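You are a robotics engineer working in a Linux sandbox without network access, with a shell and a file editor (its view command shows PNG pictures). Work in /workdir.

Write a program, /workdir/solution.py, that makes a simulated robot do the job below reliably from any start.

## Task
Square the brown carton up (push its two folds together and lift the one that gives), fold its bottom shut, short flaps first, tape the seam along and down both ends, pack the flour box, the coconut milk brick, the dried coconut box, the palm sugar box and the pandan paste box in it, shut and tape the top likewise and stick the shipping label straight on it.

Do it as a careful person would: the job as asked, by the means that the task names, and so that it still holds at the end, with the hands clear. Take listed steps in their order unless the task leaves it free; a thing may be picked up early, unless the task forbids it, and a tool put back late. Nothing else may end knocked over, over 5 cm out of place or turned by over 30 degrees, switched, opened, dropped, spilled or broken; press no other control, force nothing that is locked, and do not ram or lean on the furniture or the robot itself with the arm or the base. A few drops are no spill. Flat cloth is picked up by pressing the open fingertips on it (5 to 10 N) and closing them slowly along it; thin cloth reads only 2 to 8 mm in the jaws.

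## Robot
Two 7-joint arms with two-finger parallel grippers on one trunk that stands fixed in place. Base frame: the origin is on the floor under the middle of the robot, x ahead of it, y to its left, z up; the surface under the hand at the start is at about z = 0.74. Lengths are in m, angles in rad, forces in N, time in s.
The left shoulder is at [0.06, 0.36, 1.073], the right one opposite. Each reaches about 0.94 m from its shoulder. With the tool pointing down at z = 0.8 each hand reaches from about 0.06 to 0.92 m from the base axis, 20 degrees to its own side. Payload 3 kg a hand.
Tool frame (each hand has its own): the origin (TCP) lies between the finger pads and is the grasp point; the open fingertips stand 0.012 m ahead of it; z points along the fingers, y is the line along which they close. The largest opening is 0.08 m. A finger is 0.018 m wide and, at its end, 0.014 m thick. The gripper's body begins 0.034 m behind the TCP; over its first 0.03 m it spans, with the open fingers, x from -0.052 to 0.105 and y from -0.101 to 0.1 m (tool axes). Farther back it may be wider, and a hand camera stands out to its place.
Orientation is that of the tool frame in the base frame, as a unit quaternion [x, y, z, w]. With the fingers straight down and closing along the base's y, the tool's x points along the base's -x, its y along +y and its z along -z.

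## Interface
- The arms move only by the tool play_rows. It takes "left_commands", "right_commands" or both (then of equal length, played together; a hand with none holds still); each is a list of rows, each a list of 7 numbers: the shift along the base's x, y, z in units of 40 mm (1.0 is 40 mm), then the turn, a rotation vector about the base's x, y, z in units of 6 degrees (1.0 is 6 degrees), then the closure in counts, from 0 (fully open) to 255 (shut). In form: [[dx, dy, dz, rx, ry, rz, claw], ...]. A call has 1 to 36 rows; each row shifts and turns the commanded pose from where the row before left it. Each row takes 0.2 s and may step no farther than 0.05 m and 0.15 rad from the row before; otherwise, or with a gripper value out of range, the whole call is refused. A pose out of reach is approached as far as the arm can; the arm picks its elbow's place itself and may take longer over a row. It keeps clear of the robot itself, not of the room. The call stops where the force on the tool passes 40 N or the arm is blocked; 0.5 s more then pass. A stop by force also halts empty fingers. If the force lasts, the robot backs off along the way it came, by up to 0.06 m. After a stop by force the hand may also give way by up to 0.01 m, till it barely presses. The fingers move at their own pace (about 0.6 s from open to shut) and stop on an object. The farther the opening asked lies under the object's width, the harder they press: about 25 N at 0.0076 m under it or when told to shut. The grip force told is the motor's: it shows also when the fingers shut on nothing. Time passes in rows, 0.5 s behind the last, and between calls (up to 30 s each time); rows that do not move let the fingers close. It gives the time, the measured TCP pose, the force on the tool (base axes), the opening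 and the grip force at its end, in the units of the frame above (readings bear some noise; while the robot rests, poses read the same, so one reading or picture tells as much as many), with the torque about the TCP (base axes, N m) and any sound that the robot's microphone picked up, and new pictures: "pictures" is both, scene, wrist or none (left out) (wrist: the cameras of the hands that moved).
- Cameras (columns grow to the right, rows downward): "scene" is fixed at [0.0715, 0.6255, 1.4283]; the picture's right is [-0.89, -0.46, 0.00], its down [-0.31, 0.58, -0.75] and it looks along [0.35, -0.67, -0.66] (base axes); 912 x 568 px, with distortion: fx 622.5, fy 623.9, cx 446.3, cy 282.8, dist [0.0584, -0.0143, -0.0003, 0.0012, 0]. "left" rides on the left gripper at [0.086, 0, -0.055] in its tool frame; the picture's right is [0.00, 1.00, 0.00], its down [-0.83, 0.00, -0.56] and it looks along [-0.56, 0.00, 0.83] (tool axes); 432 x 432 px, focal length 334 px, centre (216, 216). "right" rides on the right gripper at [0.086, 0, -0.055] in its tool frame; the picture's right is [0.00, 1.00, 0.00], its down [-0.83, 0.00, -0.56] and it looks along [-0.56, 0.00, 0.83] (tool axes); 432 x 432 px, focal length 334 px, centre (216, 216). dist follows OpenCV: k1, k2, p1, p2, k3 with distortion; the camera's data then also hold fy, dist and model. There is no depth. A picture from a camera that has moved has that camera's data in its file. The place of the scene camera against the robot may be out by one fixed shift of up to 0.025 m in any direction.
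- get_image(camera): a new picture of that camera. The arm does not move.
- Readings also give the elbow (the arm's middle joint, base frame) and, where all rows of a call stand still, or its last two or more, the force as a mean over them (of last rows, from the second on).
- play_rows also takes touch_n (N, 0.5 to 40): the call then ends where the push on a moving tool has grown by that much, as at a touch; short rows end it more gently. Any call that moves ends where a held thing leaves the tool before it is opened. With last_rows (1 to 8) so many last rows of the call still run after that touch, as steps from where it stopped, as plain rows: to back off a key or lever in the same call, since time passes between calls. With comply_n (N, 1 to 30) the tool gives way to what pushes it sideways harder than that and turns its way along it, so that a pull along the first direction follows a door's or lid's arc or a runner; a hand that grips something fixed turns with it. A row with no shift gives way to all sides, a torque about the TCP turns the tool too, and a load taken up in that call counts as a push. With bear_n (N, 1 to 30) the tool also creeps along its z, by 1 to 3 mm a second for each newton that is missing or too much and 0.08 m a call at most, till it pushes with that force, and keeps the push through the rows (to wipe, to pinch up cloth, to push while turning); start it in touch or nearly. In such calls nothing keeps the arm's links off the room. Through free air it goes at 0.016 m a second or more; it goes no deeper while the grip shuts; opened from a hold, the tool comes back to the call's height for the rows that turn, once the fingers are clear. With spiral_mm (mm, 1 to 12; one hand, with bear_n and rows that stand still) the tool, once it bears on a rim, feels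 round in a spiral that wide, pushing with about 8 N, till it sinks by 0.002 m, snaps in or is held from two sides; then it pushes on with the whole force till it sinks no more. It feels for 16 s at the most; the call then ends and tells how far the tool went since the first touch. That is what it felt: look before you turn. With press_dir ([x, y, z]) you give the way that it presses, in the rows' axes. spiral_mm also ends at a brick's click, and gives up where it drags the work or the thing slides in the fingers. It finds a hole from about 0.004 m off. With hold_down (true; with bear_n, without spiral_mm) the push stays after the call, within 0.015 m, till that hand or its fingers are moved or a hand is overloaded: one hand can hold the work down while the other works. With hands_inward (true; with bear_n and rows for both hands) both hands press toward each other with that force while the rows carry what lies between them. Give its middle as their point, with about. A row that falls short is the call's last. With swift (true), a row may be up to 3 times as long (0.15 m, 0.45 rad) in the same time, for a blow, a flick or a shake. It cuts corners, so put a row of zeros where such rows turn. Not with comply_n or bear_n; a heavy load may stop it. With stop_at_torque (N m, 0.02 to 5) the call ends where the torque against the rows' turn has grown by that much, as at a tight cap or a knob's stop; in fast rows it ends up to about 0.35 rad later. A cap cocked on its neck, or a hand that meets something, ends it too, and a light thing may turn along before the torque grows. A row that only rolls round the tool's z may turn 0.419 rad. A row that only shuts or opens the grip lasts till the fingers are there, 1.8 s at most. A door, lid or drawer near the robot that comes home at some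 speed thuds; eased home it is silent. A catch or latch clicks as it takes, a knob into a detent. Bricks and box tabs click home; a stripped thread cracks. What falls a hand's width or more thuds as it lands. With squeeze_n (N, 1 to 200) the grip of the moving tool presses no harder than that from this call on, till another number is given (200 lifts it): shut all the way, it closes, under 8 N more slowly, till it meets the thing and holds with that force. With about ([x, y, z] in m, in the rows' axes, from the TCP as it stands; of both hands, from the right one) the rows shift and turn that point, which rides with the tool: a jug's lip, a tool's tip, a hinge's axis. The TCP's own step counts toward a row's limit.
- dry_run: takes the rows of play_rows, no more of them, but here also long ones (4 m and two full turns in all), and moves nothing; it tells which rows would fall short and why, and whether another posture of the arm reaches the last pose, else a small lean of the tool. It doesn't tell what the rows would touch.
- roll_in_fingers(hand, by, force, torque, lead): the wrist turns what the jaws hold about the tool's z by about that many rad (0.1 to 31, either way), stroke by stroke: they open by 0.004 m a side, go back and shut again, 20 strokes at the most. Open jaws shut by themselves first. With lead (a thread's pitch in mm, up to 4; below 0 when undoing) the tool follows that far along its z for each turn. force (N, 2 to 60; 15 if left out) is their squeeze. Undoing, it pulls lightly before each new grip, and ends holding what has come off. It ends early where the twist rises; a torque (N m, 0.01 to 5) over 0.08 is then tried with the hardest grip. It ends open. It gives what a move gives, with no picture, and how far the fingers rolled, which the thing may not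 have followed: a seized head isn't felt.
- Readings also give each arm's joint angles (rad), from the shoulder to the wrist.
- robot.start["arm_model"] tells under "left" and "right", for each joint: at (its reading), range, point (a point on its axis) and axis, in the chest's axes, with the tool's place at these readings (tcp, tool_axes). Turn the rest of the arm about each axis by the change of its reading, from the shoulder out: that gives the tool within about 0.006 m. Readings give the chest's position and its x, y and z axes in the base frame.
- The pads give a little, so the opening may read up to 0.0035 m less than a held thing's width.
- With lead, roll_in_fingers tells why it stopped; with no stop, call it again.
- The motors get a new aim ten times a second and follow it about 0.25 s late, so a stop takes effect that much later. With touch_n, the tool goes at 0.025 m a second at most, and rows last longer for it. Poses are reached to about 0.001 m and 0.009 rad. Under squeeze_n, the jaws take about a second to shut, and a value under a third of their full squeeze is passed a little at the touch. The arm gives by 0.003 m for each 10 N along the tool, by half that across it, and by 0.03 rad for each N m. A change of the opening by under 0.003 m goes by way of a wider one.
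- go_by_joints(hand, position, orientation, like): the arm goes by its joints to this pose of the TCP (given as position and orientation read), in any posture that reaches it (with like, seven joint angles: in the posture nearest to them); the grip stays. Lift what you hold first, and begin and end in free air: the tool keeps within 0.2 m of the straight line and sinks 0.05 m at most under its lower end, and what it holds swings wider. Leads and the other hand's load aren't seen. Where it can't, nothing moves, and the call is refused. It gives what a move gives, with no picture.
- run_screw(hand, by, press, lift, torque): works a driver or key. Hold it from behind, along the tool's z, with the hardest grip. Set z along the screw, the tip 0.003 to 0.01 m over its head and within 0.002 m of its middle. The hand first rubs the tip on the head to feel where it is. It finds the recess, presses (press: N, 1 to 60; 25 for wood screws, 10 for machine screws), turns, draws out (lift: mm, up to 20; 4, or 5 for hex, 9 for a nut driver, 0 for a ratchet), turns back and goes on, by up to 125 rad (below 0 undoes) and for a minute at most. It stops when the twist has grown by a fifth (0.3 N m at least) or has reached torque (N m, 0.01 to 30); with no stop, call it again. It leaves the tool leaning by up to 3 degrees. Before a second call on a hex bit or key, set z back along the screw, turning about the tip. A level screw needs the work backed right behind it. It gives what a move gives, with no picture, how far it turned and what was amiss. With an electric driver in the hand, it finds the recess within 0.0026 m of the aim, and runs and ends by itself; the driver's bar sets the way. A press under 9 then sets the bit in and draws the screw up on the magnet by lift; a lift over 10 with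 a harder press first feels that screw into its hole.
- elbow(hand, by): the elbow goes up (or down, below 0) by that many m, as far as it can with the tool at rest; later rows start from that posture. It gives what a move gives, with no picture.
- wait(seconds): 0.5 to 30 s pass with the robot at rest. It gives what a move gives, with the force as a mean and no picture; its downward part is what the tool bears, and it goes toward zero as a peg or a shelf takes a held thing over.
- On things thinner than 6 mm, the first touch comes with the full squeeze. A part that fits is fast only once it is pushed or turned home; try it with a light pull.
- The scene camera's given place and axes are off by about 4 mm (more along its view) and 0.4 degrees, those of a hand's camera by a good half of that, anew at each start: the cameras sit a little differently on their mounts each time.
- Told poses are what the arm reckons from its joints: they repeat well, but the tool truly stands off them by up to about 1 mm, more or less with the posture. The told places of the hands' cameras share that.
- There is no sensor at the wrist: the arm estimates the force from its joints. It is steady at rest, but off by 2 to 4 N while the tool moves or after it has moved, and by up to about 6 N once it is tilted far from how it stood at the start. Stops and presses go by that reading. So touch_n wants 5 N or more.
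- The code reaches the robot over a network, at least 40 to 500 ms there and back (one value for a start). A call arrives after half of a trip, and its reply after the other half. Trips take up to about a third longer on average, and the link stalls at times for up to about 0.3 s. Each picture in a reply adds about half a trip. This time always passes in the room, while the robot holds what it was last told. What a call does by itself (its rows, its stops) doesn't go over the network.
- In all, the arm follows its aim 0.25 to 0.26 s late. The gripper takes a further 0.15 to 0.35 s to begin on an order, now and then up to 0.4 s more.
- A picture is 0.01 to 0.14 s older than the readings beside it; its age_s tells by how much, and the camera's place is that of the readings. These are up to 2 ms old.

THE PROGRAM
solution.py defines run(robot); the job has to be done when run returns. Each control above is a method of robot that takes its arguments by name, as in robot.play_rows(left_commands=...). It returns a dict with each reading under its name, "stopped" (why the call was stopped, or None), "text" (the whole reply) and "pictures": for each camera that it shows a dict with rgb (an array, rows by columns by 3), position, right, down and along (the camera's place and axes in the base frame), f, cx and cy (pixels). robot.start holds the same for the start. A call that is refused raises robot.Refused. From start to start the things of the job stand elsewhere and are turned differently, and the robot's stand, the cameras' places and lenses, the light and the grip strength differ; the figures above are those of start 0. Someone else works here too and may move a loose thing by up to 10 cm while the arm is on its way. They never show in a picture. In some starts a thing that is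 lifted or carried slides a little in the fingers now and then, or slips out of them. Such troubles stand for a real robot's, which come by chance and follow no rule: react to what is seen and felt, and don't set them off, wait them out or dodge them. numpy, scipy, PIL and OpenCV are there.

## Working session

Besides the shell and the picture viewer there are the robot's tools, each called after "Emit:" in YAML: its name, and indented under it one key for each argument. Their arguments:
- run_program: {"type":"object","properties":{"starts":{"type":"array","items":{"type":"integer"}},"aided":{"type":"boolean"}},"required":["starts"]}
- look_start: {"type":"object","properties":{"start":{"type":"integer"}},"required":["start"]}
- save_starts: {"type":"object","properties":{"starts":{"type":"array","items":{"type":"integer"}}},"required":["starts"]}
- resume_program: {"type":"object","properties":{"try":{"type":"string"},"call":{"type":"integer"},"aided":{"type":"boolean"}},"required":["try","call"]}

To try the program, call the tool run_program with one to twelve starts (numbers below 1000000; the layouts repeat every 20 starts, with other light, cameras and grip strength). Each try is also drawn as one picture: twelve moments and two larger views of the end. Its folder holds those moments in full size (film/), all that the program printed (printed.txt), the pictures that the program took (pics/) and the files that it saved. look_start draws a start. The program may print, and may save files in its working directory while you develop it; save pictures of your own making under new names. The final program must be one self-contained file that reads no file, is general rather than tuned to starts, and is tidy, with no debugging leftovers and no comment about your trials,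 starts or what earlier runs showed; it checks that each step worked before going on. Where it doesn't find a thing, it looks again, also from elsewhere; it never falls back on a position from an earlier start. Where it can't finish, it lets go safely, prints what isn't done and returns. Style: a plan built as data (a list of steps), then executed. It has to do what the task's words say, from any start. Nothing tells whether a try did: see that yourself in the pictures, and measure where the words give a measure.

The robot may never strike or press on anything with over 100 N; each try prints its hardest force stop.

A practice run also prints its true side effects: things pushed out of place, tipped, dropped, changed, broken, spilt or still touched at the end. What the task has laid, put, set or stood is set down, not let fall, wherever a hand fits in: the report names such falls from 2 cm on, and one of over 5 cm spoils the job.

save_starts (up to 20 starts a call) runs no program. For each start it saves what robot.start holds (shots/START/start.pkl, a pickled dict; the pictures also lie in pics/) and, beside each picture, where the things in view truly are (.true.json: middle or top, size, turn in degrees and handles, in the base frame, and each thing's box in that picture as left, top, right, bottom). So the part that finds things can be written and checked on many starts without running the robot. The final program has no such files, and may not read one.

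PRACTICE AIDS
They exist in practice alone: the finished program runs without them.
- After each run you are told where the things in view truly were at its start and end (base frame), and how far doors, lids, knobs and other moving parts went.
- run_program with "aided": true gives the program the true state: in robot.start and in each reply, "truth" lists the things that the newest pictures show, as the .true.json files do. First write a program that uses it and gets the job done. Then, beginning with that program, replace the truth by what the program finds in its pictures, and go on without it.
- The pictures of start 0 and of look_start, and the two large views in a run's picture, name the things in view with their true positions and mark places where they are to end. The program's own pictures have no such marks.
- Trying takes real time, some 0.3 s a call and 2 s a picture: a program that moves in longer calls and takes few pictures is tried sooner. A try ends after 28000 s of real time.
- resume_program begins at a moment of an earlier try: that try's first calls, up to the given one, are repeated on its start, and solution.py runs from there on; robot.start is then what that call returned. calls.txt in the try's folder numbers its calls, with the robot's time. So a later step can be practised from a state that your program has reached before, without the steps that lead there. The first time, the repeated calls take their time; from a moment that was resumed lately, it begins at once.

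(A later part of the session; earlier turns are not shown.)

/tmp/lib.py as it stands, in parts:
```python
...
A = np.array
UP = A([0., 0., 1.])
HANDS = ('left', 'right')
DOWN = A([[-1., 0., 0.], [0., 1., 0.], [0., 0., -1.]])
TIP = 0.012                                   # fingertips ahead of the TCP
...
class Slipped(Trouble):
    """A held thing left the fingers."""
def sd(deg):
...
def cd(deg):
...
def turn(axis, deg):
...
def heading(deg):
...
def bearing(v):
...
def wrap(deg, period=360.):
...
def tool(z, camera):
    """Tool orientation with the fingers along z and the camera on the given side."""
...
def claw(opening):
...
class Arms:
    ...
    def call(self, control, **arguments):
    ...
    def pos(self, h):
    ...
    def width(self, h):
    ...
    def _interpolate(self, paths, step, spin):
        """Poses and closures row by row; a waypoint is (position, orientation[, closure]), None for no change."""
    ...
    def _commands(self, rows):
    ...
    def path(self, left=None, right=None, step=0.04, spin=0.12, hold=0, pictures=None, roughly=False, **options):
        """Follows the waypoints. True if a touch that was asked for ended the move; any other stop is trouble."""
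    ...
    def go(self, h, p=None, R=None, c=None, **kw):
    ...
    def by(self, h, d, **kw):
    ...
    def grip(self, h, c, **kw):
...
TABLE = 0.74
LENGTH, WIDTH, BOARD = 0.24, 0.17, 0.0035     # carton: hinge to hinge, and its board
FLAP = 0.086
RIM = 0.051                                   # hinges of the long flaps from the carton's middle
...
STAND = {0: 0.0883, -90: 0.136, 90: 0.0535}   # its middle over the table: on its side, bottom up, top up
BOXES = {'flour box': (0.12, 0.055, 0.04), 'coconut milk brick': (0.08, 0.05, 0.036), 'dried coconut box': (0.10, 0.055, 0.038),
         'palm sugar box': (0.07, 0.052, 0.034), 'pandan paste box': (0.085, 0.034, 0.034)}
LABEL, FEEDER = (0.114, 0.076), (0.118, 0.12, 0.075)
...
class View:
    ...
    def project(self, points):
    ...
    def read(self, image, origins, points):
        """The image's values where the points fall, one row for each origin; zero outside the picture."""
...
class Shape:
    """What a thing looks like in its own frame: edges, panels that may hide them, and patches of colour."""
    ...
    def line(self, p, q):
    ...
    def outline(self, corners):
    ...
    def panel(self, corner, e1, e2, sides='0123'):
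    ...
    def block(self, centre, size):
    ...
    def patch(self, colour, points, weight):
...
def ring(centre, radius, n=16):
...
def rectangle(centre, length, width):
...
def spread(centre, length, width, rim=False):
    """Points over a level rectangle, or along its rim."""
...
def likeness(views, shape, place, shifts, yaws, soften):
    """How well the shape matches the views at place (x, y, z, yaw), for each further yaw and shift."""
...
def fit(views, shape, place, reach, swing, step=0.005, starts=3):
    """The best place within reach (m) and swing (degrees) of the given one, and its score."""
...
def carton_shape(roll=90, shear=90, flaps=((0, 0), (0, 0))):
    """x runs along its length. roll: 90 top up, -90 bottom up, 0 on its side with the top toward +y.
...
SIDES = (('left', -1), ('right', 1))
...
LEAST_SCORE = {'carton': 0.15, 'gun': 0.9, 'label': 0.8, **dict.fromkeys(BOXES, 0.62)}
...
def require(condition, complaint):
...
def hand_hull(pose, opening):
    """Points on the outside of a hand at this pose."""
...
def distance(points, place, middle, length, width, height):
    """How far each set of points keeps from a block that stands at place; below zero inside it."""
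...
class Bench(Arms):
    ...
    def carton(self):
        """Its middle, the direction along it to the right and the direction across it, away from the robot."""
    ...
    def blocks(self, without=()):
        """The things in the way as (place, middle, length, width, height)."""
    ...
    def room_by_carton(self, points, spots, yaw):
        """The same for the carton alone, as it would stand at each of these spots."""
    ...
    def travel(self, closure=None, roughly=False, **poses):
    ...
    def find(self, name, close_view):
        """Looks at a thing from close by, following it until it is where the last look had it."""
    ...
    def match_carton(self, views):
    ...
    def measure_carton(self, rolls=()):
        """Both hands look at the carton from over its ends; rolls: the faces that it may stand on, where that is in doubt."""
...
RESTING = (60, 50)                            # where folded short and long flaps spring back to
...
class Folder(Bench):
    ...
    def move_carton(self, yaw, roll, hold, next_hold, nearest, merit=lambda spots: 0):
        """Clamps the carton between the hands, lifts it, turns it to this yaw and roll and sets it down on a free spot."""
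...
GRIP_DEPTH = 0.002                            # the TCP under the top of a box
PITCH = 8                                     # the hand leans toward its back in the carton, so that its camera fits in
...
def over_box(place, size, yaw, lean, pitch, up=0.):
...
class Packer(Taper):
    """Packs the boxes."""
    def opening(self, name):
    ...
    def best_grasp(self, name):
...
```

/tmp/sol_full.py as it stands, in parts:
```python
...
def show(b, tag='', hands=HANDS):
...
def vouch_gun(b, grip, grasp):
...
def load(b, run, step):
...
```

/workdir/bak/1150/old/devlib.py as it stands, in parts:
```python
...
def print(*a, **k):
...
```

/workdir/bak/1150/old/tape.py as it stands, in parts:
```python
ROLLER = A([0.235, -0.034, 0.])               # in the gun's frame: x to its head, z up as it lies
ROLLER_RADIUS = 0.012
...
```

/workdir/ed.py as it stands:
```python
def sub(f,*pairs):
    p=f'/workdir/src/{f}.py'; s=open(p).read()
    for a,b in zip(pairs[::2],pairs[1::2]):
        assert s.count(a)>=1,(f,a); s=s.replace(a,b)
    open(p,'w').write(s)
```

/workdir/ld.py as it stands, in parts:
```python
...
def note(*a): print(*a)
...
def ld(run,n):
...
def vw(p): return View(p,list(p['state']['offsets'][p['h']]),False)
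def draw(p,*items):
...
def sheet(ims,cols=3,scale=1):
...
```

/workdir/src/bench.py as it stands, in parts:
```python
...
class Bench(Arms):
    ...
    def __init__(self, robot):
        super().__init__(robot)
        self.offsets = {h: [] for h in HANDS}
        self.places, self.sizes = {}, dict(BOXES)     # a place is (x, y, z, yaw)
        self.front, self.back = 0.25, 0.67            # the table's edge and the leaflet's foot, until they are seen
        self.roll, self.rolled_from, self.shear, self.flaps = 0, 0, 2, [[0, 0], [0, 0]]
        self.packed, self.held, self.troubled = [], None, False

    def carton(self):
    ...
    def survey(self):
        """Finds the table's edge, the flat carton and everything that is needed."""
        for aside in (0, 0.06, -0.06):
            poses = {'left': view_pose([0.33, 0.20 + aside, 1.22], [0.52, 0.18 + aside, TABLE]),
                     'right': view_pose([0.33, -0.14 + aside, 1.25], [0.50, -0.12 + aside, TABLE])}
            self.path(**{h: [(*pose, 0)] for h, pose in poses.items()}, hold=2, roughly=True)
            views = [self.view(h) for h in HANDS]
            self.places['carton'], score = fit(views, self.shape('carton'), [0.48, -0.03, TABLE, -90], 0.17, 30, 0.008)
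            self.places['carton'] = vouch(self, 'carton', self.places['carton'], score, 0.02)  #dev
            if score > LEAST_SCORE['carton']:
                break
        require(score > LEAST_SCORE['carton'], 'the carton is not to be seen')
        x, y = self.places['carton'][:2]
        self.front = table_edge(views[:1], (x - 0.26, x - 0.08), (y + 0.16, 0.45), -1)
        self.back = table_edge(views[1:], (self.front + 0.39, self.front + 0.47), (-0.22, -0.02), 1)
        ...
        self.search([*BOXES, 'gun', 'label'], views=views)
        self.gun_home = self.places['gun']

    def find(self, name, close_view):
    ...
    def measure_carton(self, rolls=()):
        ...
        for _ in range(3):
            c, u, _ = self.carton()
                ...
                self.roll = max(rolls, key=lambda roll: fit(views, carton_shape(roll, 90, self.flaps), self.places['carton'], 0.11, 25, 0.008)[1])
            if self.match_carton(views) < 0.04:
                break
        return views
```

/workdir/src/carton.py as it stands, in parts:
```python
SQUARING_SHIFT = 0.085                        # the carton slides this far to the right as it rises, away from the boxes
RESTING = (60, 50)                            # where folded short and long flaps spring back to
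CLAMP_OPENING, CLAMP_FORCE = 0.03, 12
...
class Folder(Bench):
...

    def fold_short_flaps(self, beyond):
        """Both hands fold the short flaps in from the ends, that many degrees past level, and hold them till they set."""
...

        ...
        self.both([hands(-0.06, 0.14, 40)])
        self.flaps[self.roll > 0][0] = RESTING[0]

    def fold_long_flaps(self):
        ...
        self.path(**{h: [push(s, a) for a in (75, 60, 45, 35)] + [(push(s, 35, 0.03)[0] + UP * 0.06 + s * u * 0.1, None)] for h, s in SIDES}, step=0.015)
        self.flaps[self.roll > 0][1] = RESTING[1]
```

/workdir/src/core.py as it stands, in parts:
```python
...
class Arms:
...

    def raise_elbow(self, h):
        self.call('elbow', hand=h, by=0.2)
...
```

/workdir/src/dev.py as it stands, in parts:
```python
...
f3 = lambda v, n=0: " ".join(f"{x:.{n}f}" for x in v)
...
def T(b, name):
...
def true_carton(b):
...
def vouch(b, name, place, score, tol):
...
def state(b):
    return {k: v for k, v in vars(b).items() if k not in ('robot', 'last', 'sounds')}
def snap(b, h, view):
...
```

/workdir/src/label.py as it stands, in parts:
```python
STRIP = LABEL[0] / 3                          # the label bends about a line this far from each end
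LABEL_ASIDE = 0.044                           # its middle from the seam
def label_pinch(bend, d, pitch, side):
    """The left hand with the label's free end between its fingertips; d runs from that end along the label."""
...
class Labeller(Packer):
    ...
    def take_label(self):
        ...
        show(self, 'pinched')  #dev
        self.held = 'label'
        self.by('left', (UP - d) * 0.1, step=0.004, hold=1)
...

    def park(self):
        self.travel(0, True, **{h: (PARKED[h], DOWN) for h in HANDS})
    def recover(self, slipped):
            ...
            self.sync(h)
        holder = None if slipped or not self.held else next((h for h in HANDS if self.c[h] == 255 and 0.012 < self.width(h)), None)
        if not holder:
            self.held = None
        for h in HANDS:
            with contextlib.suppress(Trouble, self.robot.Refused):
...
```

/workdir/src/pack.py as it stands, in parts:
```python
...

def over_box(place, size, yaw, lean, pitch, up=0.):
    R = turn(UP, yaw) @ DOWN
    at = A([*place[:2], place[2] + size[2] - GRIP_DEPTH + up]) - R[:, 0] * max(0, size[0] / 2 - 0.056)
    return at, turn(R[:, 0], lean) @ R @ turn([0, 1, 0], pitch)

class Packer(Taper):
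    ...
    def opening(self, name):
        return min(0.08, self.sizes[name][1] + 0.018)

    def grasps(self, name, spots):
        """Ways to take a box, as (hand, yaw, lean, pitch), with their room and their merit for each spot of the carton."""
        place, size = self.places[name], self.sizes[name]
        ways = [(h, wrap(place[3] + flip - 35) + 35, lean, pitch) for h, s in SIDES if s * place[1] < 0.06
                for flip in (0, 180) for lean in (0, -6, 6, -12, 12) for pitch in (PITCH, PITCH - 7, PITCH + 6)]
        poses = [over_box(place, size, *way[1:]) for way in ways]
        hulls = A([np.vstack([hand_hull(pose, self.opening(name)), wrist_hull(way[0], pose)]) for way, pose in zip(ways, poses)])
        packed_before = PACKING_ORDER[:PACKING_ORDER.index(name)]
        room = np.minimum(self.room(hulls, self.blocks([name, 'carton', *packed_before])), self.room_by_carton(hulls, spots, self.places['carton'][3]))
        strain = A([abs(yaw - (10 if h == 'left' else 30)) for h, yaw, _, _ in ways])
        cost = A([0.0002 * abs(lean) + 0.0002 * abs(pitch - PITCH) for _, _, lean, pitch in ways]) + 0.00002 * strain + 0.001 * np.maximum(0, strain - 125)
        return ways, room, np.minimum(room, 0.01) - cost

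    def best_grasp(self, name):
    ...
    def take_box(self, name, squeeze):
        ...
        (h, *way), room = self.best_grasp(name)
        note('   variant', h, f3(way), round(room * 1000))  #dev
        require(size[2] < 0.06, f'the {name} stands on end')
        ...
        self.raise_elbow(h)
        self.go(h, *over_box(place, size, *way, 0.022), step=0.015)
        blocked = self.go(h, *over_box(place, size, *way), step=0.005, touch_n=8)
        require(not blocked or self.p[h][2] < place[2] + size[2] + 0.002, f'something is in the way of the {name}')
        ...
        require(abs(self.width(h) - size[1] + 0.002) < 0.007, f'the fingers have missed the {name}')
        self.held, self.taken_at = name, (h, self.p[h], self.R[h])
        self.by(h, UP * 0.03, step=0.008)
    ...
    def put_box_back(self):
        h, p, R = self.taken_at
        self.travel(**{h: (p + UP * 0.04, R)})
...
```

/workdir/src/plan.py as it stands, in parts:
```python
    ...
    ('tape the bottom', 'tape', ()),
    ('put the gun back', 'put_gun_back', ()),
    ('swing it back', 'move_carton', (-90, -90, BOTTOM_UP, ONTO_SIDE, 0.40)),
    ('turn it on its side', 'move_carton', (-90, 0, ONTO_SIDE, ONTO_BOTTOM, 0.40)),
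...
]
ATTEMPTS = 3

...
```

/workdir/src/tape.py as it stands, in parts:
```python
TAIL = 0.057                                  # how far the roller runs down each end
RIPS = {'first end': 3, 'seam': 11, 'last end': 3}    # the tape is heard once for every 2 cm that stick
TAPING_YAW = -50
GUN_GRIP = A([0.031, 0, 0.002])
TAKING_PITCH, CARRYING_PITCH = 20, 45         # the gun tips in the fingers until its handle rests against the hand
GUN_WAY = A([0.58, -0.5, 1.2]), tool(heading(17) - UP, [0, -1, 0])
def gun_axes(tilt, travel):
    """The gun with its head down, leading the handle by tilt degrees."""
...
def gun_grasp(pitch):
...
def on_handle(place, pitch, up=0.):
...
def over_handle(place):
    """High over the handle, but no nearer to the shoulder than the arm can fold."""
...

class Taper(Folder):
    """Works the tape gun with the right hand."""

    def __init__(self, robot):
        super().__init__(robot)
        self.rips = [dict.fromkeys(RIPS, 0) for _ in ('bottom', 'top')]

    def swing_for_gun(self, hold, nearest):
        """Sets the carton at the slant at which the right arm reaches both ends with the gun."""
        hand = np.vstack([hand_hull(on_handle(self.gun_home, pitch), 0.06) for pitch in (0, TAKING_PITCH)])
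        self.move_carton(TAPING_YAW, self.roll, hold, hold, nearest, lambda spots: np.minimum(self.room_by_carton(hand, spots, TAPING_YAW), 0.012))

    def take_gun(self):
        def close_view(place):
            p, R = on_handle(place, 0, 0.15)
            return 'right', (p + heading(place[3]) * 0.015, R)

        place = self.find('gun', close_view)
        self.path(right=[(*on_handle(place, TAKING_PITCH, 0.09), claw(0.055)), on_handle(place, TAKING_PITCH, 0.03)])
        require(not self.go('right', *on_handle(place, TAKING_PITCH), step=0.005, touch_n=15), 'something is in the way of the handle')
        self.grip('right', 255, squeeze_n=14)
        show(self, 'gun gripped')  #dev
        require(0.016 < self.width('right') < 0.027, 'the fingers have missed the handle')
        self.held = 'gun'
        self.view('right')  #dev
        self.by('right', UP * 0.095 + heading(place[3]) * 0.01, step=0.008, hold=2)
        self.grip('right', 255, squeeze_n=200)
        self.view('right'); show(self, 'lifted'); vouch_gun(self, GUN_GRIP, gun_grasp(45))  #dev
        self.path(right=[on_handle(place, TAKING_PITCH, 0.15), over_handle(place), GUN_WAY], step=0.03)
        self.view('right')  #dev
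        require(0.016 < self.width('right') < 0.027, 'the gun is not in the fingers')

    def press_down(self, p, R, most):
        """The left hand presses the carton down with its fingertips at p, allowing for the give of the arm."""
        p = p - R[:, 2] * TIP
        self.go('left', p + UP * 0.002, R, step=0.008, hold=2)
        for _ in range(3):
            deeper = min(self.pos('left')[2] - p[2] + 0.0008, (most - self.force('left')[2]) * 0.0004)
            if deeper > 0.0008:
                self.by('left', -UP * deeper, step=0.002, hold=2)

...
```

View /workdir/pics/m.png

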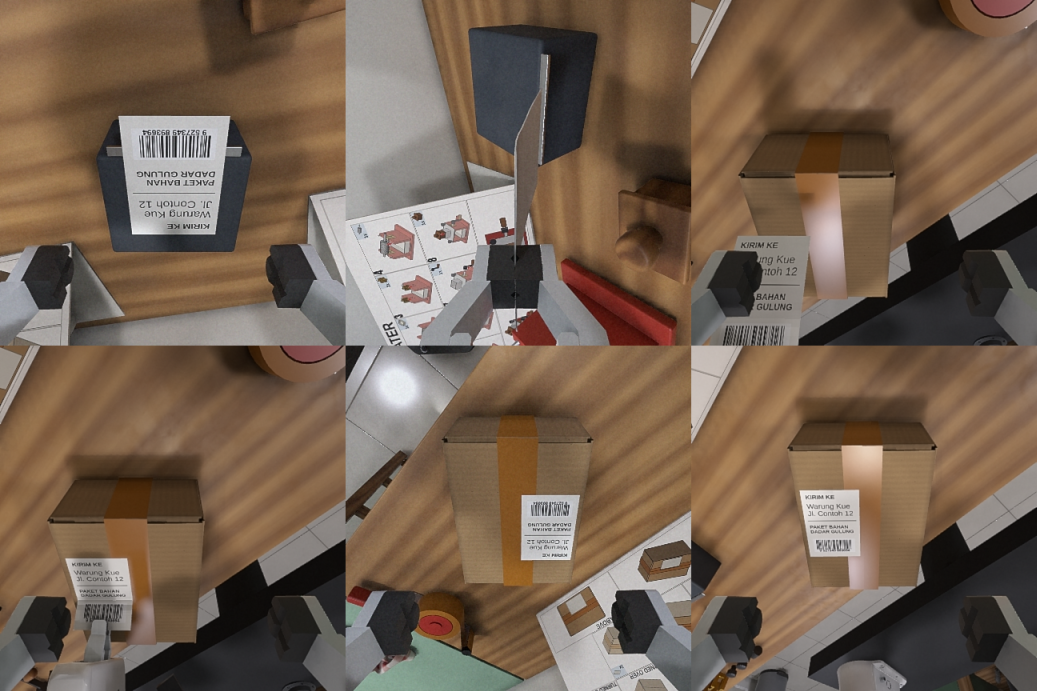

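```bash
cd /workdir && python3 - <<'EOF'
from ed import sub
sub('vision', """            'red': scarlet * (1 - printed),""", """            'warmth': red + yellow, 'light': light, 'red': scarlet * (1 - printed),""")
sub('vision', """                panels.append((corner + high * end * rim + along * 0.002, run - along * 0.004, out * FLAP, '123' if angles[long] < 20 else '0123'))
        for p, e1, e2, sides in panels:
            shape.panel(R @ p + UP * stand, R @ e1, R @ e2, sides)
""", """                sides = '123' if angles[long] < 20 else '0123' if angles[long] < 90 else '013'
                panels.append((corner + high * end * rim + along * 0.002, run - along * 0.004, out * FLAP, sides))
        for p, e1, e2, sides in panels:
            shape.panel(R @ p + UP * stand, R @ e1, R @ e2, sides)
    for end, angles in zip((-1, 1), flaps):
        for z in (-TAPE / 2, TAPE / 2) if angles[1] == 90 else ():
            edge = [R @ [x * (LENGTH / 2 + BOARD), end * (RIM + BOARD - down), z] + UP * stand for x, down in ((-1, 0.04), (-1, 0), (1, 0), (1, 0.04))]
            for p, q in zip(edge, edge[1:]):
                shape.line(p, q)
""")
sub('vision', """def gun_shape():""", """def stuck_label_shape():
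    shape = Shape(0.004)
    shape.outline(rectangle(np.zeros(3), *LABEL))
    shape.patch('label', spread(np.zeros(3), LABEL[0] - 0.01, LABEL[1] - 0.01), 0.6)
    return shape


def gun_shape():""")
sub('consts', "FLAP = 0.086\n", "FLAP, TAPE = 0.086, 0.048\n")
EOF
cat > vt4.py <<'EOF'
exec(open('/workdir/ld.py').read())
exec(open('/workdir/src/dev.py').read().split('def T(')[1].split('def vouch(')[0].join(['def T(','']))
class B: pass
def truec(*ps):
    b=B(); b.last={'truth':ps[-1]['truth']}; b.roll=ps[0]['state']['roll']; b.shear=90; return true_carton(b)
def pair(run,st,k=0):
    fs=sorted(glob.glob(f'/workdir/runs/{run}/s*_{st:02d}[lr].pkl')); fs=fs[:2] if k==0 else fs[-2:]
    return [ld(run,int(os.path.basename(f)[1:4])) for f in fs] if len(fs)==2 else None
EOF
python3 - <<'EOF'
exec(open('/workdir/vt4.py').read())
import copy
for run in ('067_start7','067_start13','067_start0','067_start4','065_start4'):
    for st,kind in ((4,0),(5,0),(5,1),(6,1),(19,0),(20,0),(20,1),(21,1)):
        ps=pair(run,st)
        if not ps: continue
        S=ps[0]['state']; vs=[vw(p) for p in ps]; tp,o=truec(*ps); roll=S['roll']
        pl,sc=fit(vs,carton_shape(roll,90,S['flaps']),S['places']['carton'],.02,6,.004,1)
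        r=[]
        for a in range(0,90,10):
            fl=copy.deepcopy(S['flaps']); fl[roll>0][kind]=a
            r.append(fit(vs,carton_shape(roll,90,fl),pl,.004,0,.002,1)[1] if 0 else likeness(vs,carton_shape(roll,90,fl),pl,np.zeros((1,3)),[0],1.5)[0,0])
        print(run[-6:],st,kind,np.argmax(r)*10,f3(A(r)*100),o.split('res')[-1][2:].replace(' rW=90',''))
    for st,k in ((9,0),(10,0),(11,0),(24,0),(24,1)):
        ps=pair(run,st,k)
        if not ps: continue
        S=ps[0]['state']; vs=[vw(p) for p in ps]; tp,o=truec(*ps); roll=S['roll']
        pl,sc=max((fit(vs,carton_shape(roll,90,S['flaps']),S['places']['carton'],*a) for a in ((.02,6,.004),(.11,25,.008))),key=lambda f:f[1])
        print('   closed',st,round(sc,2),f3((pl-tp)[:2]*1000,1) if tp is not None else '',end='')
        if st==24:
            c=S['places']['carton']; e=A([*(c[:2]+heading(c[3]+90)[:2]*.044),TABLE+STAND[90]+RIM+BOARD,c[3]]); lp,ls=fit(vs,stuck_label_shape(),e,.05,30,.004); print(' label',round(ls,2),f3((lp-e)*[1000,1000,0,1],1),end='')
    print()
EOF
```

```text
start7 4 0 0 30 25 25 24 24 25 25 24 24  rW=89
start7 5 0 70 29 29 30 29 32 33 32 33 30  lB=68 rB=67
start7 5 1 0 32 23 22 23 20 20 20 21 17  lB=68 rB=67
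start7 6 1 50 8 10 13 13 14 25 13 13 17  bW=88 lW=92 rW=92 bB=50 fB=50
start7 19 0 0 22 20 20 20 20 21 20 19 19  lT=-9
start7 20 0 70 19 19 22 23 22 24 27 28 24  lT=62 rT=64
start7 20 1 0 27 18 17 17 17 17 18 17 12  lT=62 rT=64
start7 21 1 50 7 8 10 13 13 23 16 17 20  bT=49 lT=87 rT=87 fT=48
   closed 9 0.44 -0.7 -1.7   closed 10 0.44 -0.8 0.5   closed 11 0.37 -1.3 -0.8   closed 24 0.52 0.9 -1.9 label 0.39 -36.3 46.0 0.0 -0.3   closed 24 0.46 0.4 -1.5 label 1.5 0.9 -4.9 0.0 0.5
tart13 4 0 0 32 26 26 26 26 26 25 27 26 
tart13 5 0 70 25 25 25 24 27 27 28 30 26  lB=68 rB=68
tart13 5 1 0 28 18 17 19 17 16 17 18 15  lB=68 rB=68
tart13 6 1 50 8 10 13 13 14 25 14 13 19  bW=88 lW=92 rW=92 bB=49 fB=51
   closed 9 0.47 1.2 -0.5   closed 10 0.48 0.2 1.3   closed 11 0.39 0.3 0.9
start0 4 0 0 30 25 25 25 25 26 25 24 24  rW=89
start0 5 0 50 28 28 29 29 31 33 32 31 29  lB=67 rB=67
start0 5 1 0 32 22 21 23 21 21 21 22 18  lB=67 rB=67
start0 6 1 50 8 8 11 12 13 25 12 12 15  bW=88 lW=92 rW=92 bB=49 fB=51

start4 4 0 0 29 23 22 22 22 23 23 22 21 
start4 5 0 70 25 25 27 26 29 28 29 32 26  lB=70 rB=67
start4 5 1 0 29 21 21 21 19 18 18 17 14  lB=70 rB=67
start4 6 1 50 9 11 13 13 14 23 13 15 20  bW=88 lW=92 rW=92 bB=49 fB=51

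start4 4 0 0 30 24 23 22 23 24 23 22 22  rW=89
start4 5 0 70 25 25 28 26 29 28 29 31 27  lB=70 rB=66
start4 5 1 0 29 20 21 21 19 18 17 17 15  lB=70 rB=66
start4 6 1 50 9 11 13 13 15 26 15 14 19  bW=88 lW=92 rW=92 bB=50 fB=50
start4 19 0 0 23 16 17 16 16 17 17 17 18 
start4 20 0 70 17 17 19 19 19 21 23 25 23  lT=62 rT=62
start4 20 1 0 23 13 15 12 11 11 12 11 10  lT=62 rT=62
start4 21 1 80 6 4 10 13 13 23 16 15 23  bT=48 lT=87 rT=87 fT=47
   closed 9 0.4 1.1 -0.9   closed 10 0.42 -0.5 1.2   closed 11 0.4 -0.3 -1.0   closed 24 0.46 0.0 -0.2 label 0.29 -44.1 10.5 0.0 -0.8   closed 24 0.39 0.0 0.4 label 1.29 -0.9 4.3 0.0 -0.5
```

```bash
cd /workdir && python3 - <<'EOF'
from ed import sub
# core
sub('core', """    def raise_elbow(self, h):""", """    def reaches(self, **paths):
        return 'fall short' not in self.call('dry_run', **self._commands(self._interpolate(paths, 4, 4)))['text']

    def raise_elbow(self, h):""")
sub('dev', "not in ('robot', 'last', 'sounds')", "not in ('robot', 'last', 'sounds', 'latest')")
# bench
sub('bench', """        self.packed, self.held, self.troubled = [], None, False
""", """        self.packed, self.held, self.holder, self.troubled = [], None, None, False
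        self.latest = None, None                      # when the carton was last measured, and the views of it
""", """        self.gun_home = self.places['gun']
""", "", """        for _ in range(3):
            c, u, _ = self.carton()
            over =""", """        if self.latest[0] == self.last['clock']:
            return self.latest[1]
        for _ in range(3):
            c, u, _ = self.carton()
            over =""", """                break
        return views
""", """                break
        self.latest = self.last['clock'], views
        return views
""")
# carton
sub('carton', "RESTING = (60, 50) ", "RESTING = (65, 49) ", """        self.flaps[self.roll > 0][0] = RESTING[0]
""", """        self.check_flaps(0)
""", """        self.flaps[self.roll > 0][1] = RESTING[1]""", """        self.check_flaps(1)""", """    def fold_short_flaps(self, beyond):""", """    def check_flaps(self, pair):
        \"\"\"Sees whether the short (0) or the long (1) flaps have stayed folded.\"\"\"
        angles, scores = self.flaps[self.roll > 0], {}
        angles[pair] = RESTING[pair]
        views = self.measure_carton()
        for angles[pair] in (0, RESTING[pair] - 10, RESTING[pair], RESTING[pair] + 10):
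            scores[angles[pair]] = fit(views, self.shape('carton'), self.places['carton'], 0.004, 0, 0.002, 1)[1]
        note('   flaps', {k: round(v, 2) for k, v in scores.items()})  #dev
        angles[pair] = max(scores, key=scores.get)
        require(angles[pair] > 0, 'the flaps have not stayed folded')

    def fold_short_flaps(self, beyond):""")
s=open('src/tape.py').read()
head=s[:s.index('class Taper')]
head=head.replace("RIPS = {'first end': 3, 'seam': 11, 'last end': 3}    # the tape is heard once for every 2 cm that stick\nTAPING_YAW = -50\n","RIPS = {'first end': 3, 'seam': 9, 'last end': 3}     # how often the tape is heard, at least, when it sticks\nTAPING_YAW, TAPING_Y = -49, -0.12             # any farther left, the right wrist would meet the left shoulder\n")
body='''class Taper(Folder):
    """Works the tape gun with the right hand."""

    gun_home = None                           # where the gun belongs while it is out

    def swing_for_gun(self, hold, nearest):
        """Sets the carton at the slant at which the right arm reaches both ends with the gun."""
        hand = np.vstack([hand_hull(on_handle(self.places['gun'], pitch), 0.06) for pitch in (0, TAKING_PITCH)])

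        def merit(spots):
            return np.minimum(self.room_by_carton(hand, spots, TAPING_YAW), 0.012) - 0.2 * np.maximum(0, spots[:, 1] - TAPING_Y)

        self.move_carton(TAPING_YAW, self.roll, hold, hold, nearest, merit)

    def take_gun(self):
        def close_view(place):
            p, R = on_handle(place, 0, 0.15)
            return 'right', (p + heading(place[3]) * 0.015, R)

        place = self.find('gun', close_view)
        self.path(right=[(*on_handle(place, TAKING_PITCH, 0.09), claw(0.055)), on_handle(place, TAKING_PITCH, 0.03)])
        require(not self.go('right', *on_handle(place, TAKING_PITCH), step=0.005, touch_n=15), 'something is in the way of the handle')
        self.grip('right', 255, squeeze_n=14)
        show(self, 'gun gripped')  #dev
        require(0.016 < self.width('right') < 0.027, 'the fingers have missed the handle')
        self.held, self.holder = 'gun', 'right'
        if self.gun_home is None:
            self.gun_home = place
        self.by('right', UP * 0.095 + heading(place[3]) * 0.01, step=0.008, hold=2)
        self.grip('right', 255, squeeze_n=200)
        self.path(right=[on_handle(place, TAKING_PITCH, 0.15), over_handle(place), GUN_WAY], step=0.03)
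        require(0.016 < self.width('right') < 0.027, 'the gun is not in the fingers')

    def put_gun_back(self):
        if self.held != 'gun':
            self.take_gun()
        home = self.gun_home
        self.path(right=[over_handle(home), on_handle(home, TAKING_PITCH, 0.15), on_handle(home, TAKING_PITCH, 0.1)], step=0.03)
        self.go('right', *on_handle(home, TAKING_PITCH, 0.075), step=0.008)
        self.go('right', *on_handle(home, TAKING_PITCH, 0.001), step=0.005, squeeze_n=14, touch_n=15)
        show(self, 'gun down')  #dev
        self.held, self.gun_home, self.places['gun'] = None, None, home
        self.grip('right', claw(0.05))
        self.path(right=[(self.p['right'] + UP * 0.06, None), on_handle(home, 0, 0.15)], step=0.02, squeeze_n=200)

    def press_down(self, p, R, least, most):
        """The left hand presses the carton down, its fingertips as near to p as a force between these two brings them."""
        p, free = p - R[:, 2] * TIP, self.force('left')[2]
        self.go('left', p + UP * 0.002, R, step=0.008, hold=2)
        for _ in range(5):
            force = self.force('left')[2] - free
            deeper = np.clip(self.pos('left')[2] - p[2] + 0.0008, (least - force) * 0.0004, (most - force) * 0.0004)
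            if deeper < 0.0008:
                break
            self.by('left', -UP * min(deeper, 0.005), step=0.002, hold=2)
        show(self, f'held {force:.0f}', ['left'])  #dev
        require(force > least / 2, 'the carton is not under the left hand')

    def run_tape(self):
        """Runs the tape up one end, along the seam and down the other end, and cuts it."""
        c, u, w = self.carton()
        top, t = c + UP * (RIM + BOARD), -u
        end, ride, lift = LENGTH / 2 + BOARD + ROLLER_RADIUS, ROLLER_RADIUS - 0.002, [0.]
        rips = dict.fromkeys(RIPS, 0)

        def pose(along, up, tilt):
            G = gun_axes(tilt, t)
            return top + t * along + UP * up + G @ (GUN_GRIP - ROLLER), G @ gun_grasp(CARRYING_PITCH)

        def roll(*spots, stretch=None, step=0.005):
            """Moves the roller through these spots; the sound of the tape tells how much of a stretch has stuck."""
            self.sounds = ''
            self.path(right=[pose(*spot) for spot in spots], step=step, spin=0.05, hold=3)
            if stretch:
                rips[stretch] += self.sounds.count('rip')
            _heard[0] = ''; show(self, spots[-1]); note('         ', f3([(self.force('right') - free) @ v for v in (t, w, UP)], 1), 'shift', f3([0, lift[0] * 1000], 1), f"w{self.width('right')*1000:.1f}"); fl(self)  #dev

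        def bear(along, tilt, newtons, tries=1):
            """Rolls on along the seam and corrects the height by the force."""
            for _ in range(tries):
                roll((along, ride + lift[0], tilt), stretch='seam')
                missing = newtons - self.force('right')[2] + free[2]
                if abs(missing) < 1.5:
                    return
                lift[0] -= np.clip(missing * 0.0004, -0.003, 0.003)
                require(lift[0] > -0.016, 'the roller does not meet the carton')

        def wall(side, tilt, heights, stretch):
            """Rolls over an end wall, and back and over again with more pressure where the tape has not stuck."""
            for squeeze in (0.011, 0.014, 0.016):
                roll(*((side * (end - squeeze), up, tilt) for up in heights), stretch=stretch, step=0.004)
                if rips[stretch] >= RIPS[stretch]:
                    break
            return squeeze

        straddling, steadying = tool(-UP, t), tool(-heading(80) * sd(35) - UP * cd(35), heading(80))
        aside = A([c[0] + 0.05, c[1] + 0.42, 1.08]), steadying, 255
        self.path(right=[pose(-end - 0.03, 0.03, 45)], left=[(top + t * 0.08 + UP * 0.2, straddling, 0)])
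        self.view('left'); self.view('right'); vouch_gun(self, GUN_GRIP, gun_grasp(45))  #dev
        self.go('left', top + t * 0.08 + UP * 0.1, squeeze_n=200, hold=2)
        self.press_down(top + t * 0.08, straddling, 18, 28)
        self.path(right=[pose(-end - 0.015, 0, 45), pose(-end - 0.01, -TAIL, 45)], step=0.02, hold=3)
        free = self.force('right')
        wall(-1, 45, (-TAIL, -0.012), 'first end')
        require(rips['first end'] > 0, 'the tape does not catch')
        roll((-end - 0.002, -0.004, 45), (-end - 0.002, 0.012, 30), (-end + 0.008, 0.018, 18), (-0.112, 0.018, 10), step=0.004)
        bear(-0.11, 10, 9, 4)
        bear(-0.05, 10, 9)
        self.flaps[self.roll > 0] = [90, 90]
        self.path(left=[(self.p['left'] + UP * 0.1, None), aside], step=0.03)
        course = [(-0.11, 10), (-0.05, 10), (0, -5), (0.06, -15), (0.09, -20), (0.113, -25)]
        for along, tilt in course[2:]:
            bear(along, tilt, 9)
        if rips['seam'] < RIPS['seam']:
            for along, tilt in course[::-1] + course:
                bear(along, tilt, 11)
        for steep in (-73, -69, -65, -61):
            corner = (0.117, 0.018, -28), (end, 0.016, -50), (end + 0.008, 0.006, steep)
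            if self.reaches(right=[pose(*spot) for spot in (*corner, (end + 0.008, -0.014, steep), (end - 0.012, -TAIL, steep))]):
                break
        roll(*corner)
        spot = top + w * 0.045 - t * 0.055
        self.go('left', spot + UP * 0.05 + w * 0.02, hold=2)
        self.press_down(spot, steadying, 17, 22)
        roll((end + 0.008, -0.014, steep))
        squeeze = wall(1, steep, (-0.014, -TAIL), 'last end')
        for tilt in (-54, -47, -41, -36, -31):
            roll((end - squeeze + 0.005, -TAIL, tilt))
            if 'snap' in self.sounds:
                break
        self.path(right=[pose(end + 0.04, -TAIL, tilt), pose(end + 0.03, 0.04, tilt)], step=0.015)
        note('   unrolled', rips); show(self, 'off')  #dev
        self.path(left=[(spot + UP * 0.06 + w * 0.02, None), aside], step=0.03)
        self.path(right=[pose(0, 0.05, 0), GUN_WAY])
        show(self, 'way')  #dev

    def taped(self):
        """Looks whether tape lies along the seam and down both ends: it is warmer in colour than the card, or it shines."""
        views = self.measure_carton()
        c, u, w = self.carton()
        top = c + UP * (RIM + BOARD)

        def contrast(view, colour, points):
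            on, beside = (view.read(view.colours[colour], np.outer(aside, w), A(points)) for aside in ((-0.008, 0, 0.008), (-0.05, -0.04, 0.04, 0.05)))
            return on.mean(0) - np.median(beside, axis=0)

        ends = [contrast(view, 'warmth', [top + s * u * (LENGTH / 2 + BOARD) - UP * down for down in (0.012, 0.03, 0.046)])
                for view, (_, s) in zip(views, SIDES)]
        seam = np.max([contrast(view, colour, [top + u * along for along in np.linspace(-0.105, 0.105, 11)])
                       for view in views for colour in ('warmth', 'light')], axis=0)
        note('   taped', f3(ends[0] * 100), '|', f3(seam * 100), '|', f3(ends[1] * 100))  #dev
        return np.min(ends) > 0.2 and np.sum(seam < 0.15) < 2

    def tape(self):
        if self.held:
            self.put_gun_back()
        if not (self.troubled and self.flaps[self.roll > 0][1] == 90 and self.taped()):
            self.measure_carton()
            self.take_gun()
            self.run_tape()
        if self.gun_home is not None:
            self.put_gun_back()
        require(self.taped(), 'the tape has not stuck all along')
'''
open('src/tape.py','w').write(head+body)
sub('plan', """    ('put the gun back', 'put_gun_back', ()),
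    ('swing it back'""", """    ('swing it back'""", """    ('put the gun back', 'put_gun_back', ()),
    ('stick""", """    ('stick""", "ATTEMPTS = 3", "ATTEMPTS = 4")
# pack
sub('pack', """def over_box(place, size, yaw, lean, pitch, up=0.):
    R = turn(UP, yaw) @ DOWN
    at = A([*place[:2], place[2] + size[2] - GRIP_DEPTH + up]) - R[:, 0] * max(0, size[0] / 2 - 0.056)
""", """def over_box(place, size, yaw, lean, pitch, shift, up=0.):
    \"\"\"shift: how far from its middle the box is taken; it must not stand out by more than the carton allows.\"\"\"
    R = turn(UP, yaw) @ DOWN
    at = A([*place[:2], place[2] + size[2] - GRIP_DEPTH + up]) - R[:, 0] * max(shift, size[0] / 2 - 0.056)
""", "self.sizes[name][1] + 0.018", "self.sizes[name][1] + 0.013", """(hand, yaw, lean, pitch), with""", """(hand, yaw, lean, pitch, shift), with""", """        ways = [(h, wrap(place[3] + flip - 35) + 35, lean, pitch) for h, s in SIDES if s * place[1] < 0.06
                for flip in (0, 180) for lean in (0, -6, 6, -12, 12) for pitch in (PITCH, PITCH - 7, PITCH + 6)]
""", """        ways = [(h, wrap(place[3] + flip - 35) + 35, lean, pitch, shift) for h, s in SIDES if s * place[1] < 0.06 for flip in (0, 180)
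                for lean in (0, -6, 6, -12, 12) for pitch in (PITCH, PITCH - 7, PITCH + 6) for shift in (0, -0.014, 0.014)]
""", """        room = np.minimum(self.room(hulls, self.blocks([name, 'carton', *packed_before])), self.room_by_carton(hulls, spots, self.places['carton'][3]))
        strain = A([abs(yaw - (10 if h == 'left' else 30)) for h, yaw, _, _ in ways])
        cost = A([0.0002 * abs(lean) + 0.0002 * abs(pitch - PITCH) for _, _, lean, pitch in ways]) + 0.00002 * strain + 0.001 * np.maximum(0, strain - 125)
        return ways, room, np.minimum(room, 0.01) - cost
""", """        strain = A([abs(yaw - (10 if h == 'left' else 30)) for h, yaw, *_ in ways])
        cost = A([0.0002 * (abs(lean) + abs(pitch - PITCH)) + 0.2 * abs(shift) for _, _, lean, pitch, shift in ways])
        cost += 0.00002 * strain + 0.001 * np.maximum(0, strain - 125)
        room = self.room(hulls, self.blocks([name, 'carton', *packed_before]))
        best = np.argsort(cost - np.minimum(room, 0.01))[:60]
        room = np.minimum(room[best], self.room_by_carton(hulls[best], spots, self.places['carton'][3]))
        return [ways[k] for k in best], room, np.minimum(room, 0.01) - cost[best]
""", """        note('   variant', h, f3(way), round(room * 1000))  #dev""", """        note('   variant', h, f3(way[:3]), way[3], round(room * 1000))  #dev""",
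"""        self.go(h, *over_box(place, size, *way, 0.022), step=0.015)
""", """        if room > 0.004:
            self.go(h, *over_box(place, size, *way, 0.022), step=0.015)
""", """        self.held, self.taken_at = name, (h, self.p[h], self.R[h])""", """        self.held, self.holder, self.taken_at = name, h, (self.p[h], self.R[h])""",
"""        h, p, R = self.taken_at""", """        h, (p, R) = self.holder, self.taken_at""",
"""        self.match_carton(views)
        c, u, far = self.carton()
""", """        if np.linalg.norm(fit(views, self.shape('carton'), self.places['carton'], 0.04, 6, 0.005, 1)[0][:2] - c[:2]) > 0.009:
            self.measure_carton()
            c, u, far = self.carton()
""")
# label
s=open('src/label.py').read()
a=s.index("        self.held = 'label'"); b=s.index("    def park(self)")
s=s[:a]+'''        self.held, self.holder, self.camera_side = 'label', 'left', side
        self.by('left', (UP - d) * 0.1, step=0.004, hold=1)
        show(self, 'pulled')  #dev
        score = fit([self.view('left')], self.shape('label'), place, 0.01, 5, starts=1)[1]
        note('   left in feeder', round(score, 2))  #dev
        if score > LEAST_SCORE['label'] + 0.2:
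            raise Slipped('the label has stayed in its feeder')

    def label_on_carton(self):
        """Where the label lies on the carton; None if it is not there."""
        views = self.measure_carton()
        c, u, _ = self.carton()
        place, score = fit(views, stuck_label_shape(), [*c[:2], c[2] + RIM + BOARD, bearing(u)], 0.08, 45)
        note('   label on', round(score, 2), f3((place[:3] - c) @ turn(UP, bearing(u)) * 1000), round(place[3] - bearing(u), 1), T(self, 'shipping label'))  #dev
        return place if score > LEAST_SCORE['label'] else None

    def stick_label(self):
        """Lays the label down from its far end, beside the seam, and presses it on with the right hand."""
        lying = self.label_on_carton() if self.troubled and not self.held else None
        if not self.held:
            self.measure_carton()
        c, u, far = self.carton()
        middle = c + UP * (RIM + BOARD) + far * LABEL_ASIDE if lying is None else lying[:3]

        def laying(angle, extra=0.):
            bend = middle + u * LABEL[0] / 2 + (UP * sd(angle) - u * cd(angle)) * (2 * STRIP - 0.002) + UP * extra
            return label_pinch(bend, u, 60, self.camera_side)

        def pressing(along, lean, up):
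            R = tool(-u * sd(lean) - UP * cd(lean), u)
            return middle + u * along + UP * up - R @ A([0.009, 0, TIP]), R, 255

        def press(along, lean):
            self.path(right=[pressing(along, lean, 0.03), pressing(along, lean, 0.008)], step=0.02)
            require(self.by('right', -UP * 0.016, step=0.002, touch_n=7), 'the carton is not under the right hand')
            show(self, 'pressed')  #dev

        self.travel(right=(c + u * 0.2 - far * 0.05 + UP * 0.24, tool(-UP, u)))
        if lying is None:
            if not self.held:
                self.take_label()
            self.travel(left=laying(80, 0.05))
            moved = self.places['carton']
            self.view('right')  #dev
            self.held = None
            self.path(left=[laying(80, 0.01), *(laying(a) for a in (80, 70, 60, 50, 40, 30, 20, 10, 3))], step=0.005, hold=1)
            show(self, 'laid')  #dev
        self.go('right', *pressing(STRIP + 0.06, 45, 0.06))
        press(STRIP + 0.005, 45)
        self.grip('left', claw(0.02))
        self.by('left', -u * 0.05 + UP * 0.003, step=0.005)
        self.by('left', -u * 0.08 + UP * 0.12 * (lying is None))
        for along in (0, -STRIP, -STRIP - 0.012):
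            self.by('right', UP * 0.03, step=0.015)
            press(along, 20)
        self.by('right', UP * 0.05, step=0.015)
        lying = self.label_on_carton()
        require(lying is not None, 'the label is not on the carton')
        if abs(lying[3] - self.places['carton'][3]) > 5:
            print('The label has stuck askew.')

'''.replace("            moved = self.places['carton']\n","")+s[b:]
s=s.replace("holder = None if slipped or not self.held else next((h for h in HANDS if self.c[h] == 255 and 0.012 < self.width(h)), None)\n        if not holder:\n            self.held = None\n","if slipped or self.held and self.held != 'label' and self.width(self.holder) < 0.012:\n            self.held = None\n        holder = self.holder if self.held else None\n")
open('src/label.py','w').write(s)
EOF
cat > rooms.py <<'EOF'
exec(open('/workdir/ld.py').read())
LS=pickle.load(open('/workdir/layouts.pk','rb'))
for n in range(20):
    Lay=LS[n]; b=Packer.__new__(Packer); b.sizes=dict(BOXES); b.packed=[]; b.roll=90; b.flaps=[[90,90],[0,0]]; b.shear=90
    FR=round((Lay['wooden pusher']['centre'][0]-.203)*20)/20 if 'wooden pusher' in Lay else .3; b.front=FR; b.back=FR+.425
    tr=lambda k,d:A([*Lay[k]['centre'][:2],.74,Lay[k]['yaw']]) if k in Lay else A(d,float)
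    b.places={k:tr(k,[3,3,.74,0]) for k in BOXES}; b.places['label']=tr('shipping label',0)+[0,0,0,90]; b.places['carton']=A([-3,-3,.74,-90]); b.places['gun']=A([3,-3,.74,0])
    o=f'{n}:'
    for k in BOXES:
        if k not in Lay: o+=' ?'; continue
        way,room=b.best_grasp(k); pz=''
        if 'wooden pusher' in Lay:
            d=distance(hand_hull(over_box(b.places[k],BOXES[k],*way[1:]),b.opening(k)),tr('wooden pusher',0),(0,0),.068,.058,.082)
            pz=f' P{d*1000:.0f}' if d<.006 else ''
        o+=f" |{way[0][0]}{way[1]:.0f}"+(f",{way[2]},{way[3]},{way[4]*1000:.0f}" if way[2:]!=(0,8,0) else '')+f" r{min(room*1000,99):.0f}{pz}"
    print(o)
EOF
python3 rooms.py
```

```text
0: |l-4 r16 |l-34 r35 |r99 r25 |r88 r11 |l89 r68
1: |l25 r36 |l54 r56 |r116,12,8,0 r16 |r1 r27 |l-13,-12,8,0 r11
2: |l-7 r24 |l-1 r50 |l-109,-12,14,0 r10 |r75,12,1,-14 r-5 |l-59,-12,8,0 r11
3: |l84 r38 |l12,-12,8,0 r-6 |l-92,-12,8,0 r7 |r107,12,8,0 r15 |l42,12,1,0 r2
4: |l20 r51 |l-14 r93 |r68,6,8,0 r14 |r2 r56 |l29,0,8,-14 r17 P-8
5: |l-13 r28 |l97 r23 |l-92,-12,8,0 r7 |r72,12,1,-14 r1 |l0,-12,8,0 r11
6: |l-7 r25 |l44 r34 |l-92,-12,8,0 r7 |r93,12,8,0 r6 |l31 r31
7: |l-6 r21 |l-33 r26 P-9 |r81,12,8,0 r11 |r86,12,8,0 r11 |l-15,-12,8,0 r14
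8: |l-65,-12,8,0 r12 |l30 r99 |l-92,-12,8,0 r7 |r93,12,8,0 r6 |l-15,-12,8,14 r4
9: |l108,12,8,0 r5 |l-74 r78 |r95,6,8,0 r17 |r108,12,14,14 r4 |l-15,-12,8,0 r6
10: |l-1 r38 |l-61 r79 |r86 r37 |r85 r19 |l100,6,14,0 r11
11: |l-1 r21 |l3 r57 |r86,12,8,0 r9 |r8 r26 |l60,12,8,0 r12
12: |l115,6,8,0 r13 |l80 r11 |r72 r39 |r-43 r26 |l86 r74 P1
13: |l-23 r38 |l32 r34 |l96,12,8,0 r-1 |r24 r24 |l-115,-12,8,14 r2
14: |l2 r44 |l8 r50 |l-10 r32 |l9 r64 |l-71,-12,8,0 r9
15: |l31 r36 |l84 r92 |l98 r28 |r92,12,8,0 r8 |l89,0,8,14 r-4
16: |l8 r34 |l46 r99 |r76,12,8,0 r10 |r18 r27 ?
17: |l-13 r42 |l39 r41 |r99 r13 |r100 r24 |l-90,-12,8,0 r10
18: |l75 r16 |l-65 r79 |r91,12,1,0 r2 |r79,6,8,0 r14 |l15 r99
19: |l-13 r48 |l82 r39 |r98,12,8,0 r12 |r92,12,8,0 r-11 |l116,12,14,14 r11
```

```bash
cd /workdir && python3 - <<'EOF'
exec(open('/workdir/ld.py').read())
def pusher_shape(h=0.04,r=0.013):
    s=Shape(0.004); s.block(UP*h/2,(0.068,0.058,h)); s.outline(ring(UP*0.078,r,20)); return s
ims=[]
for run,n in (('067_start13',59),('067_start13',1),('067_start13',3),('067_start4',1)):
    p=ld(run,n); t=[t for t in p['truth'] if t['name']=='wooden pusher']
    if not t: continue
    pl=A([*t[0]['centre'][:2],TABLE,t[0]['yaw']]); im=draw(p,(pusher_shape(),pl)); c=vw(p).project(pl[None,:3]+UP*.04)[0].astype(int)
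    k=90 if n==59 else 50
    crop=lambda im:cv2.resize(cv2.copyMakeBorder(im,100,100,100,100,0)[c[1]+100-k:c[1]+100+k,c[0]+100-k:c[0]+100+k],(300,300),interpolation=cv2.INTER_CUBIC)
    ims+= [crop(np.ascontiguousarray(p['rgb'][...,::-1])),crop(im)]
sheet(ims,4)
LS=pickle.load(open('/workdir/layouts.pk','rb'))
print([(n,[round(v,3) for v in LS[n]['wooden pusher']['centre'][:2]],LS[n]['wooden pusher']['yaw']) for n in range(20) if 'wooden pusher' in LS[n]][:20])
print([(n,LS[n]['carton leaflet'].get('size'),LS[n]['carton leaflet']['centre'][1]) for n in range(20) if 'carton leaflet' in LS[n]][:6])
EOF
```

```text
[(0, [0.453, 0.425], -90.0), (1, [0.453, 0.425], -90.0), (2, [0.503, 0.375], -90.0), (3, [0.453, 0.375], -90.0), (4, [0.603, 0.325], -90.0), (5, [0.553, 0.425], -90.0), (6, [0.453, 0.375], -90.0), (7, [0.503, 0.375], -90.0), (8, [0.603, 0.325], -90.0), (9, [0.503, 0.375], -90.0), (11, [0.503, 0.325], -90.0), (12, [0.503, 0.425], -90.0), (13, [0.553, 0.375], -90.0), (14, [0.553, 0.425], -90.0), (15, [0.503, 0.425], -90.0), (16, [0.453, 0.325], -90.0), (17, [0.453, 0.375], -90.0), (18, [0.603, 0.325], -90.0), (19, [0.453, 0.375], -90.0)]
[(0, [0.42, 0.193, 0.265], -0.047), (3, [0.42, 0.193, 0.265], -0.135), (4, [0.42, 0.193, 0.265], -0.185), (6, [0.42, 0.193, 0.265], -0.135), (7, [0.42, 0.193, 0.265], -0.112), (9, [0.42, 0.193, 0.265], -0.135)]
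```

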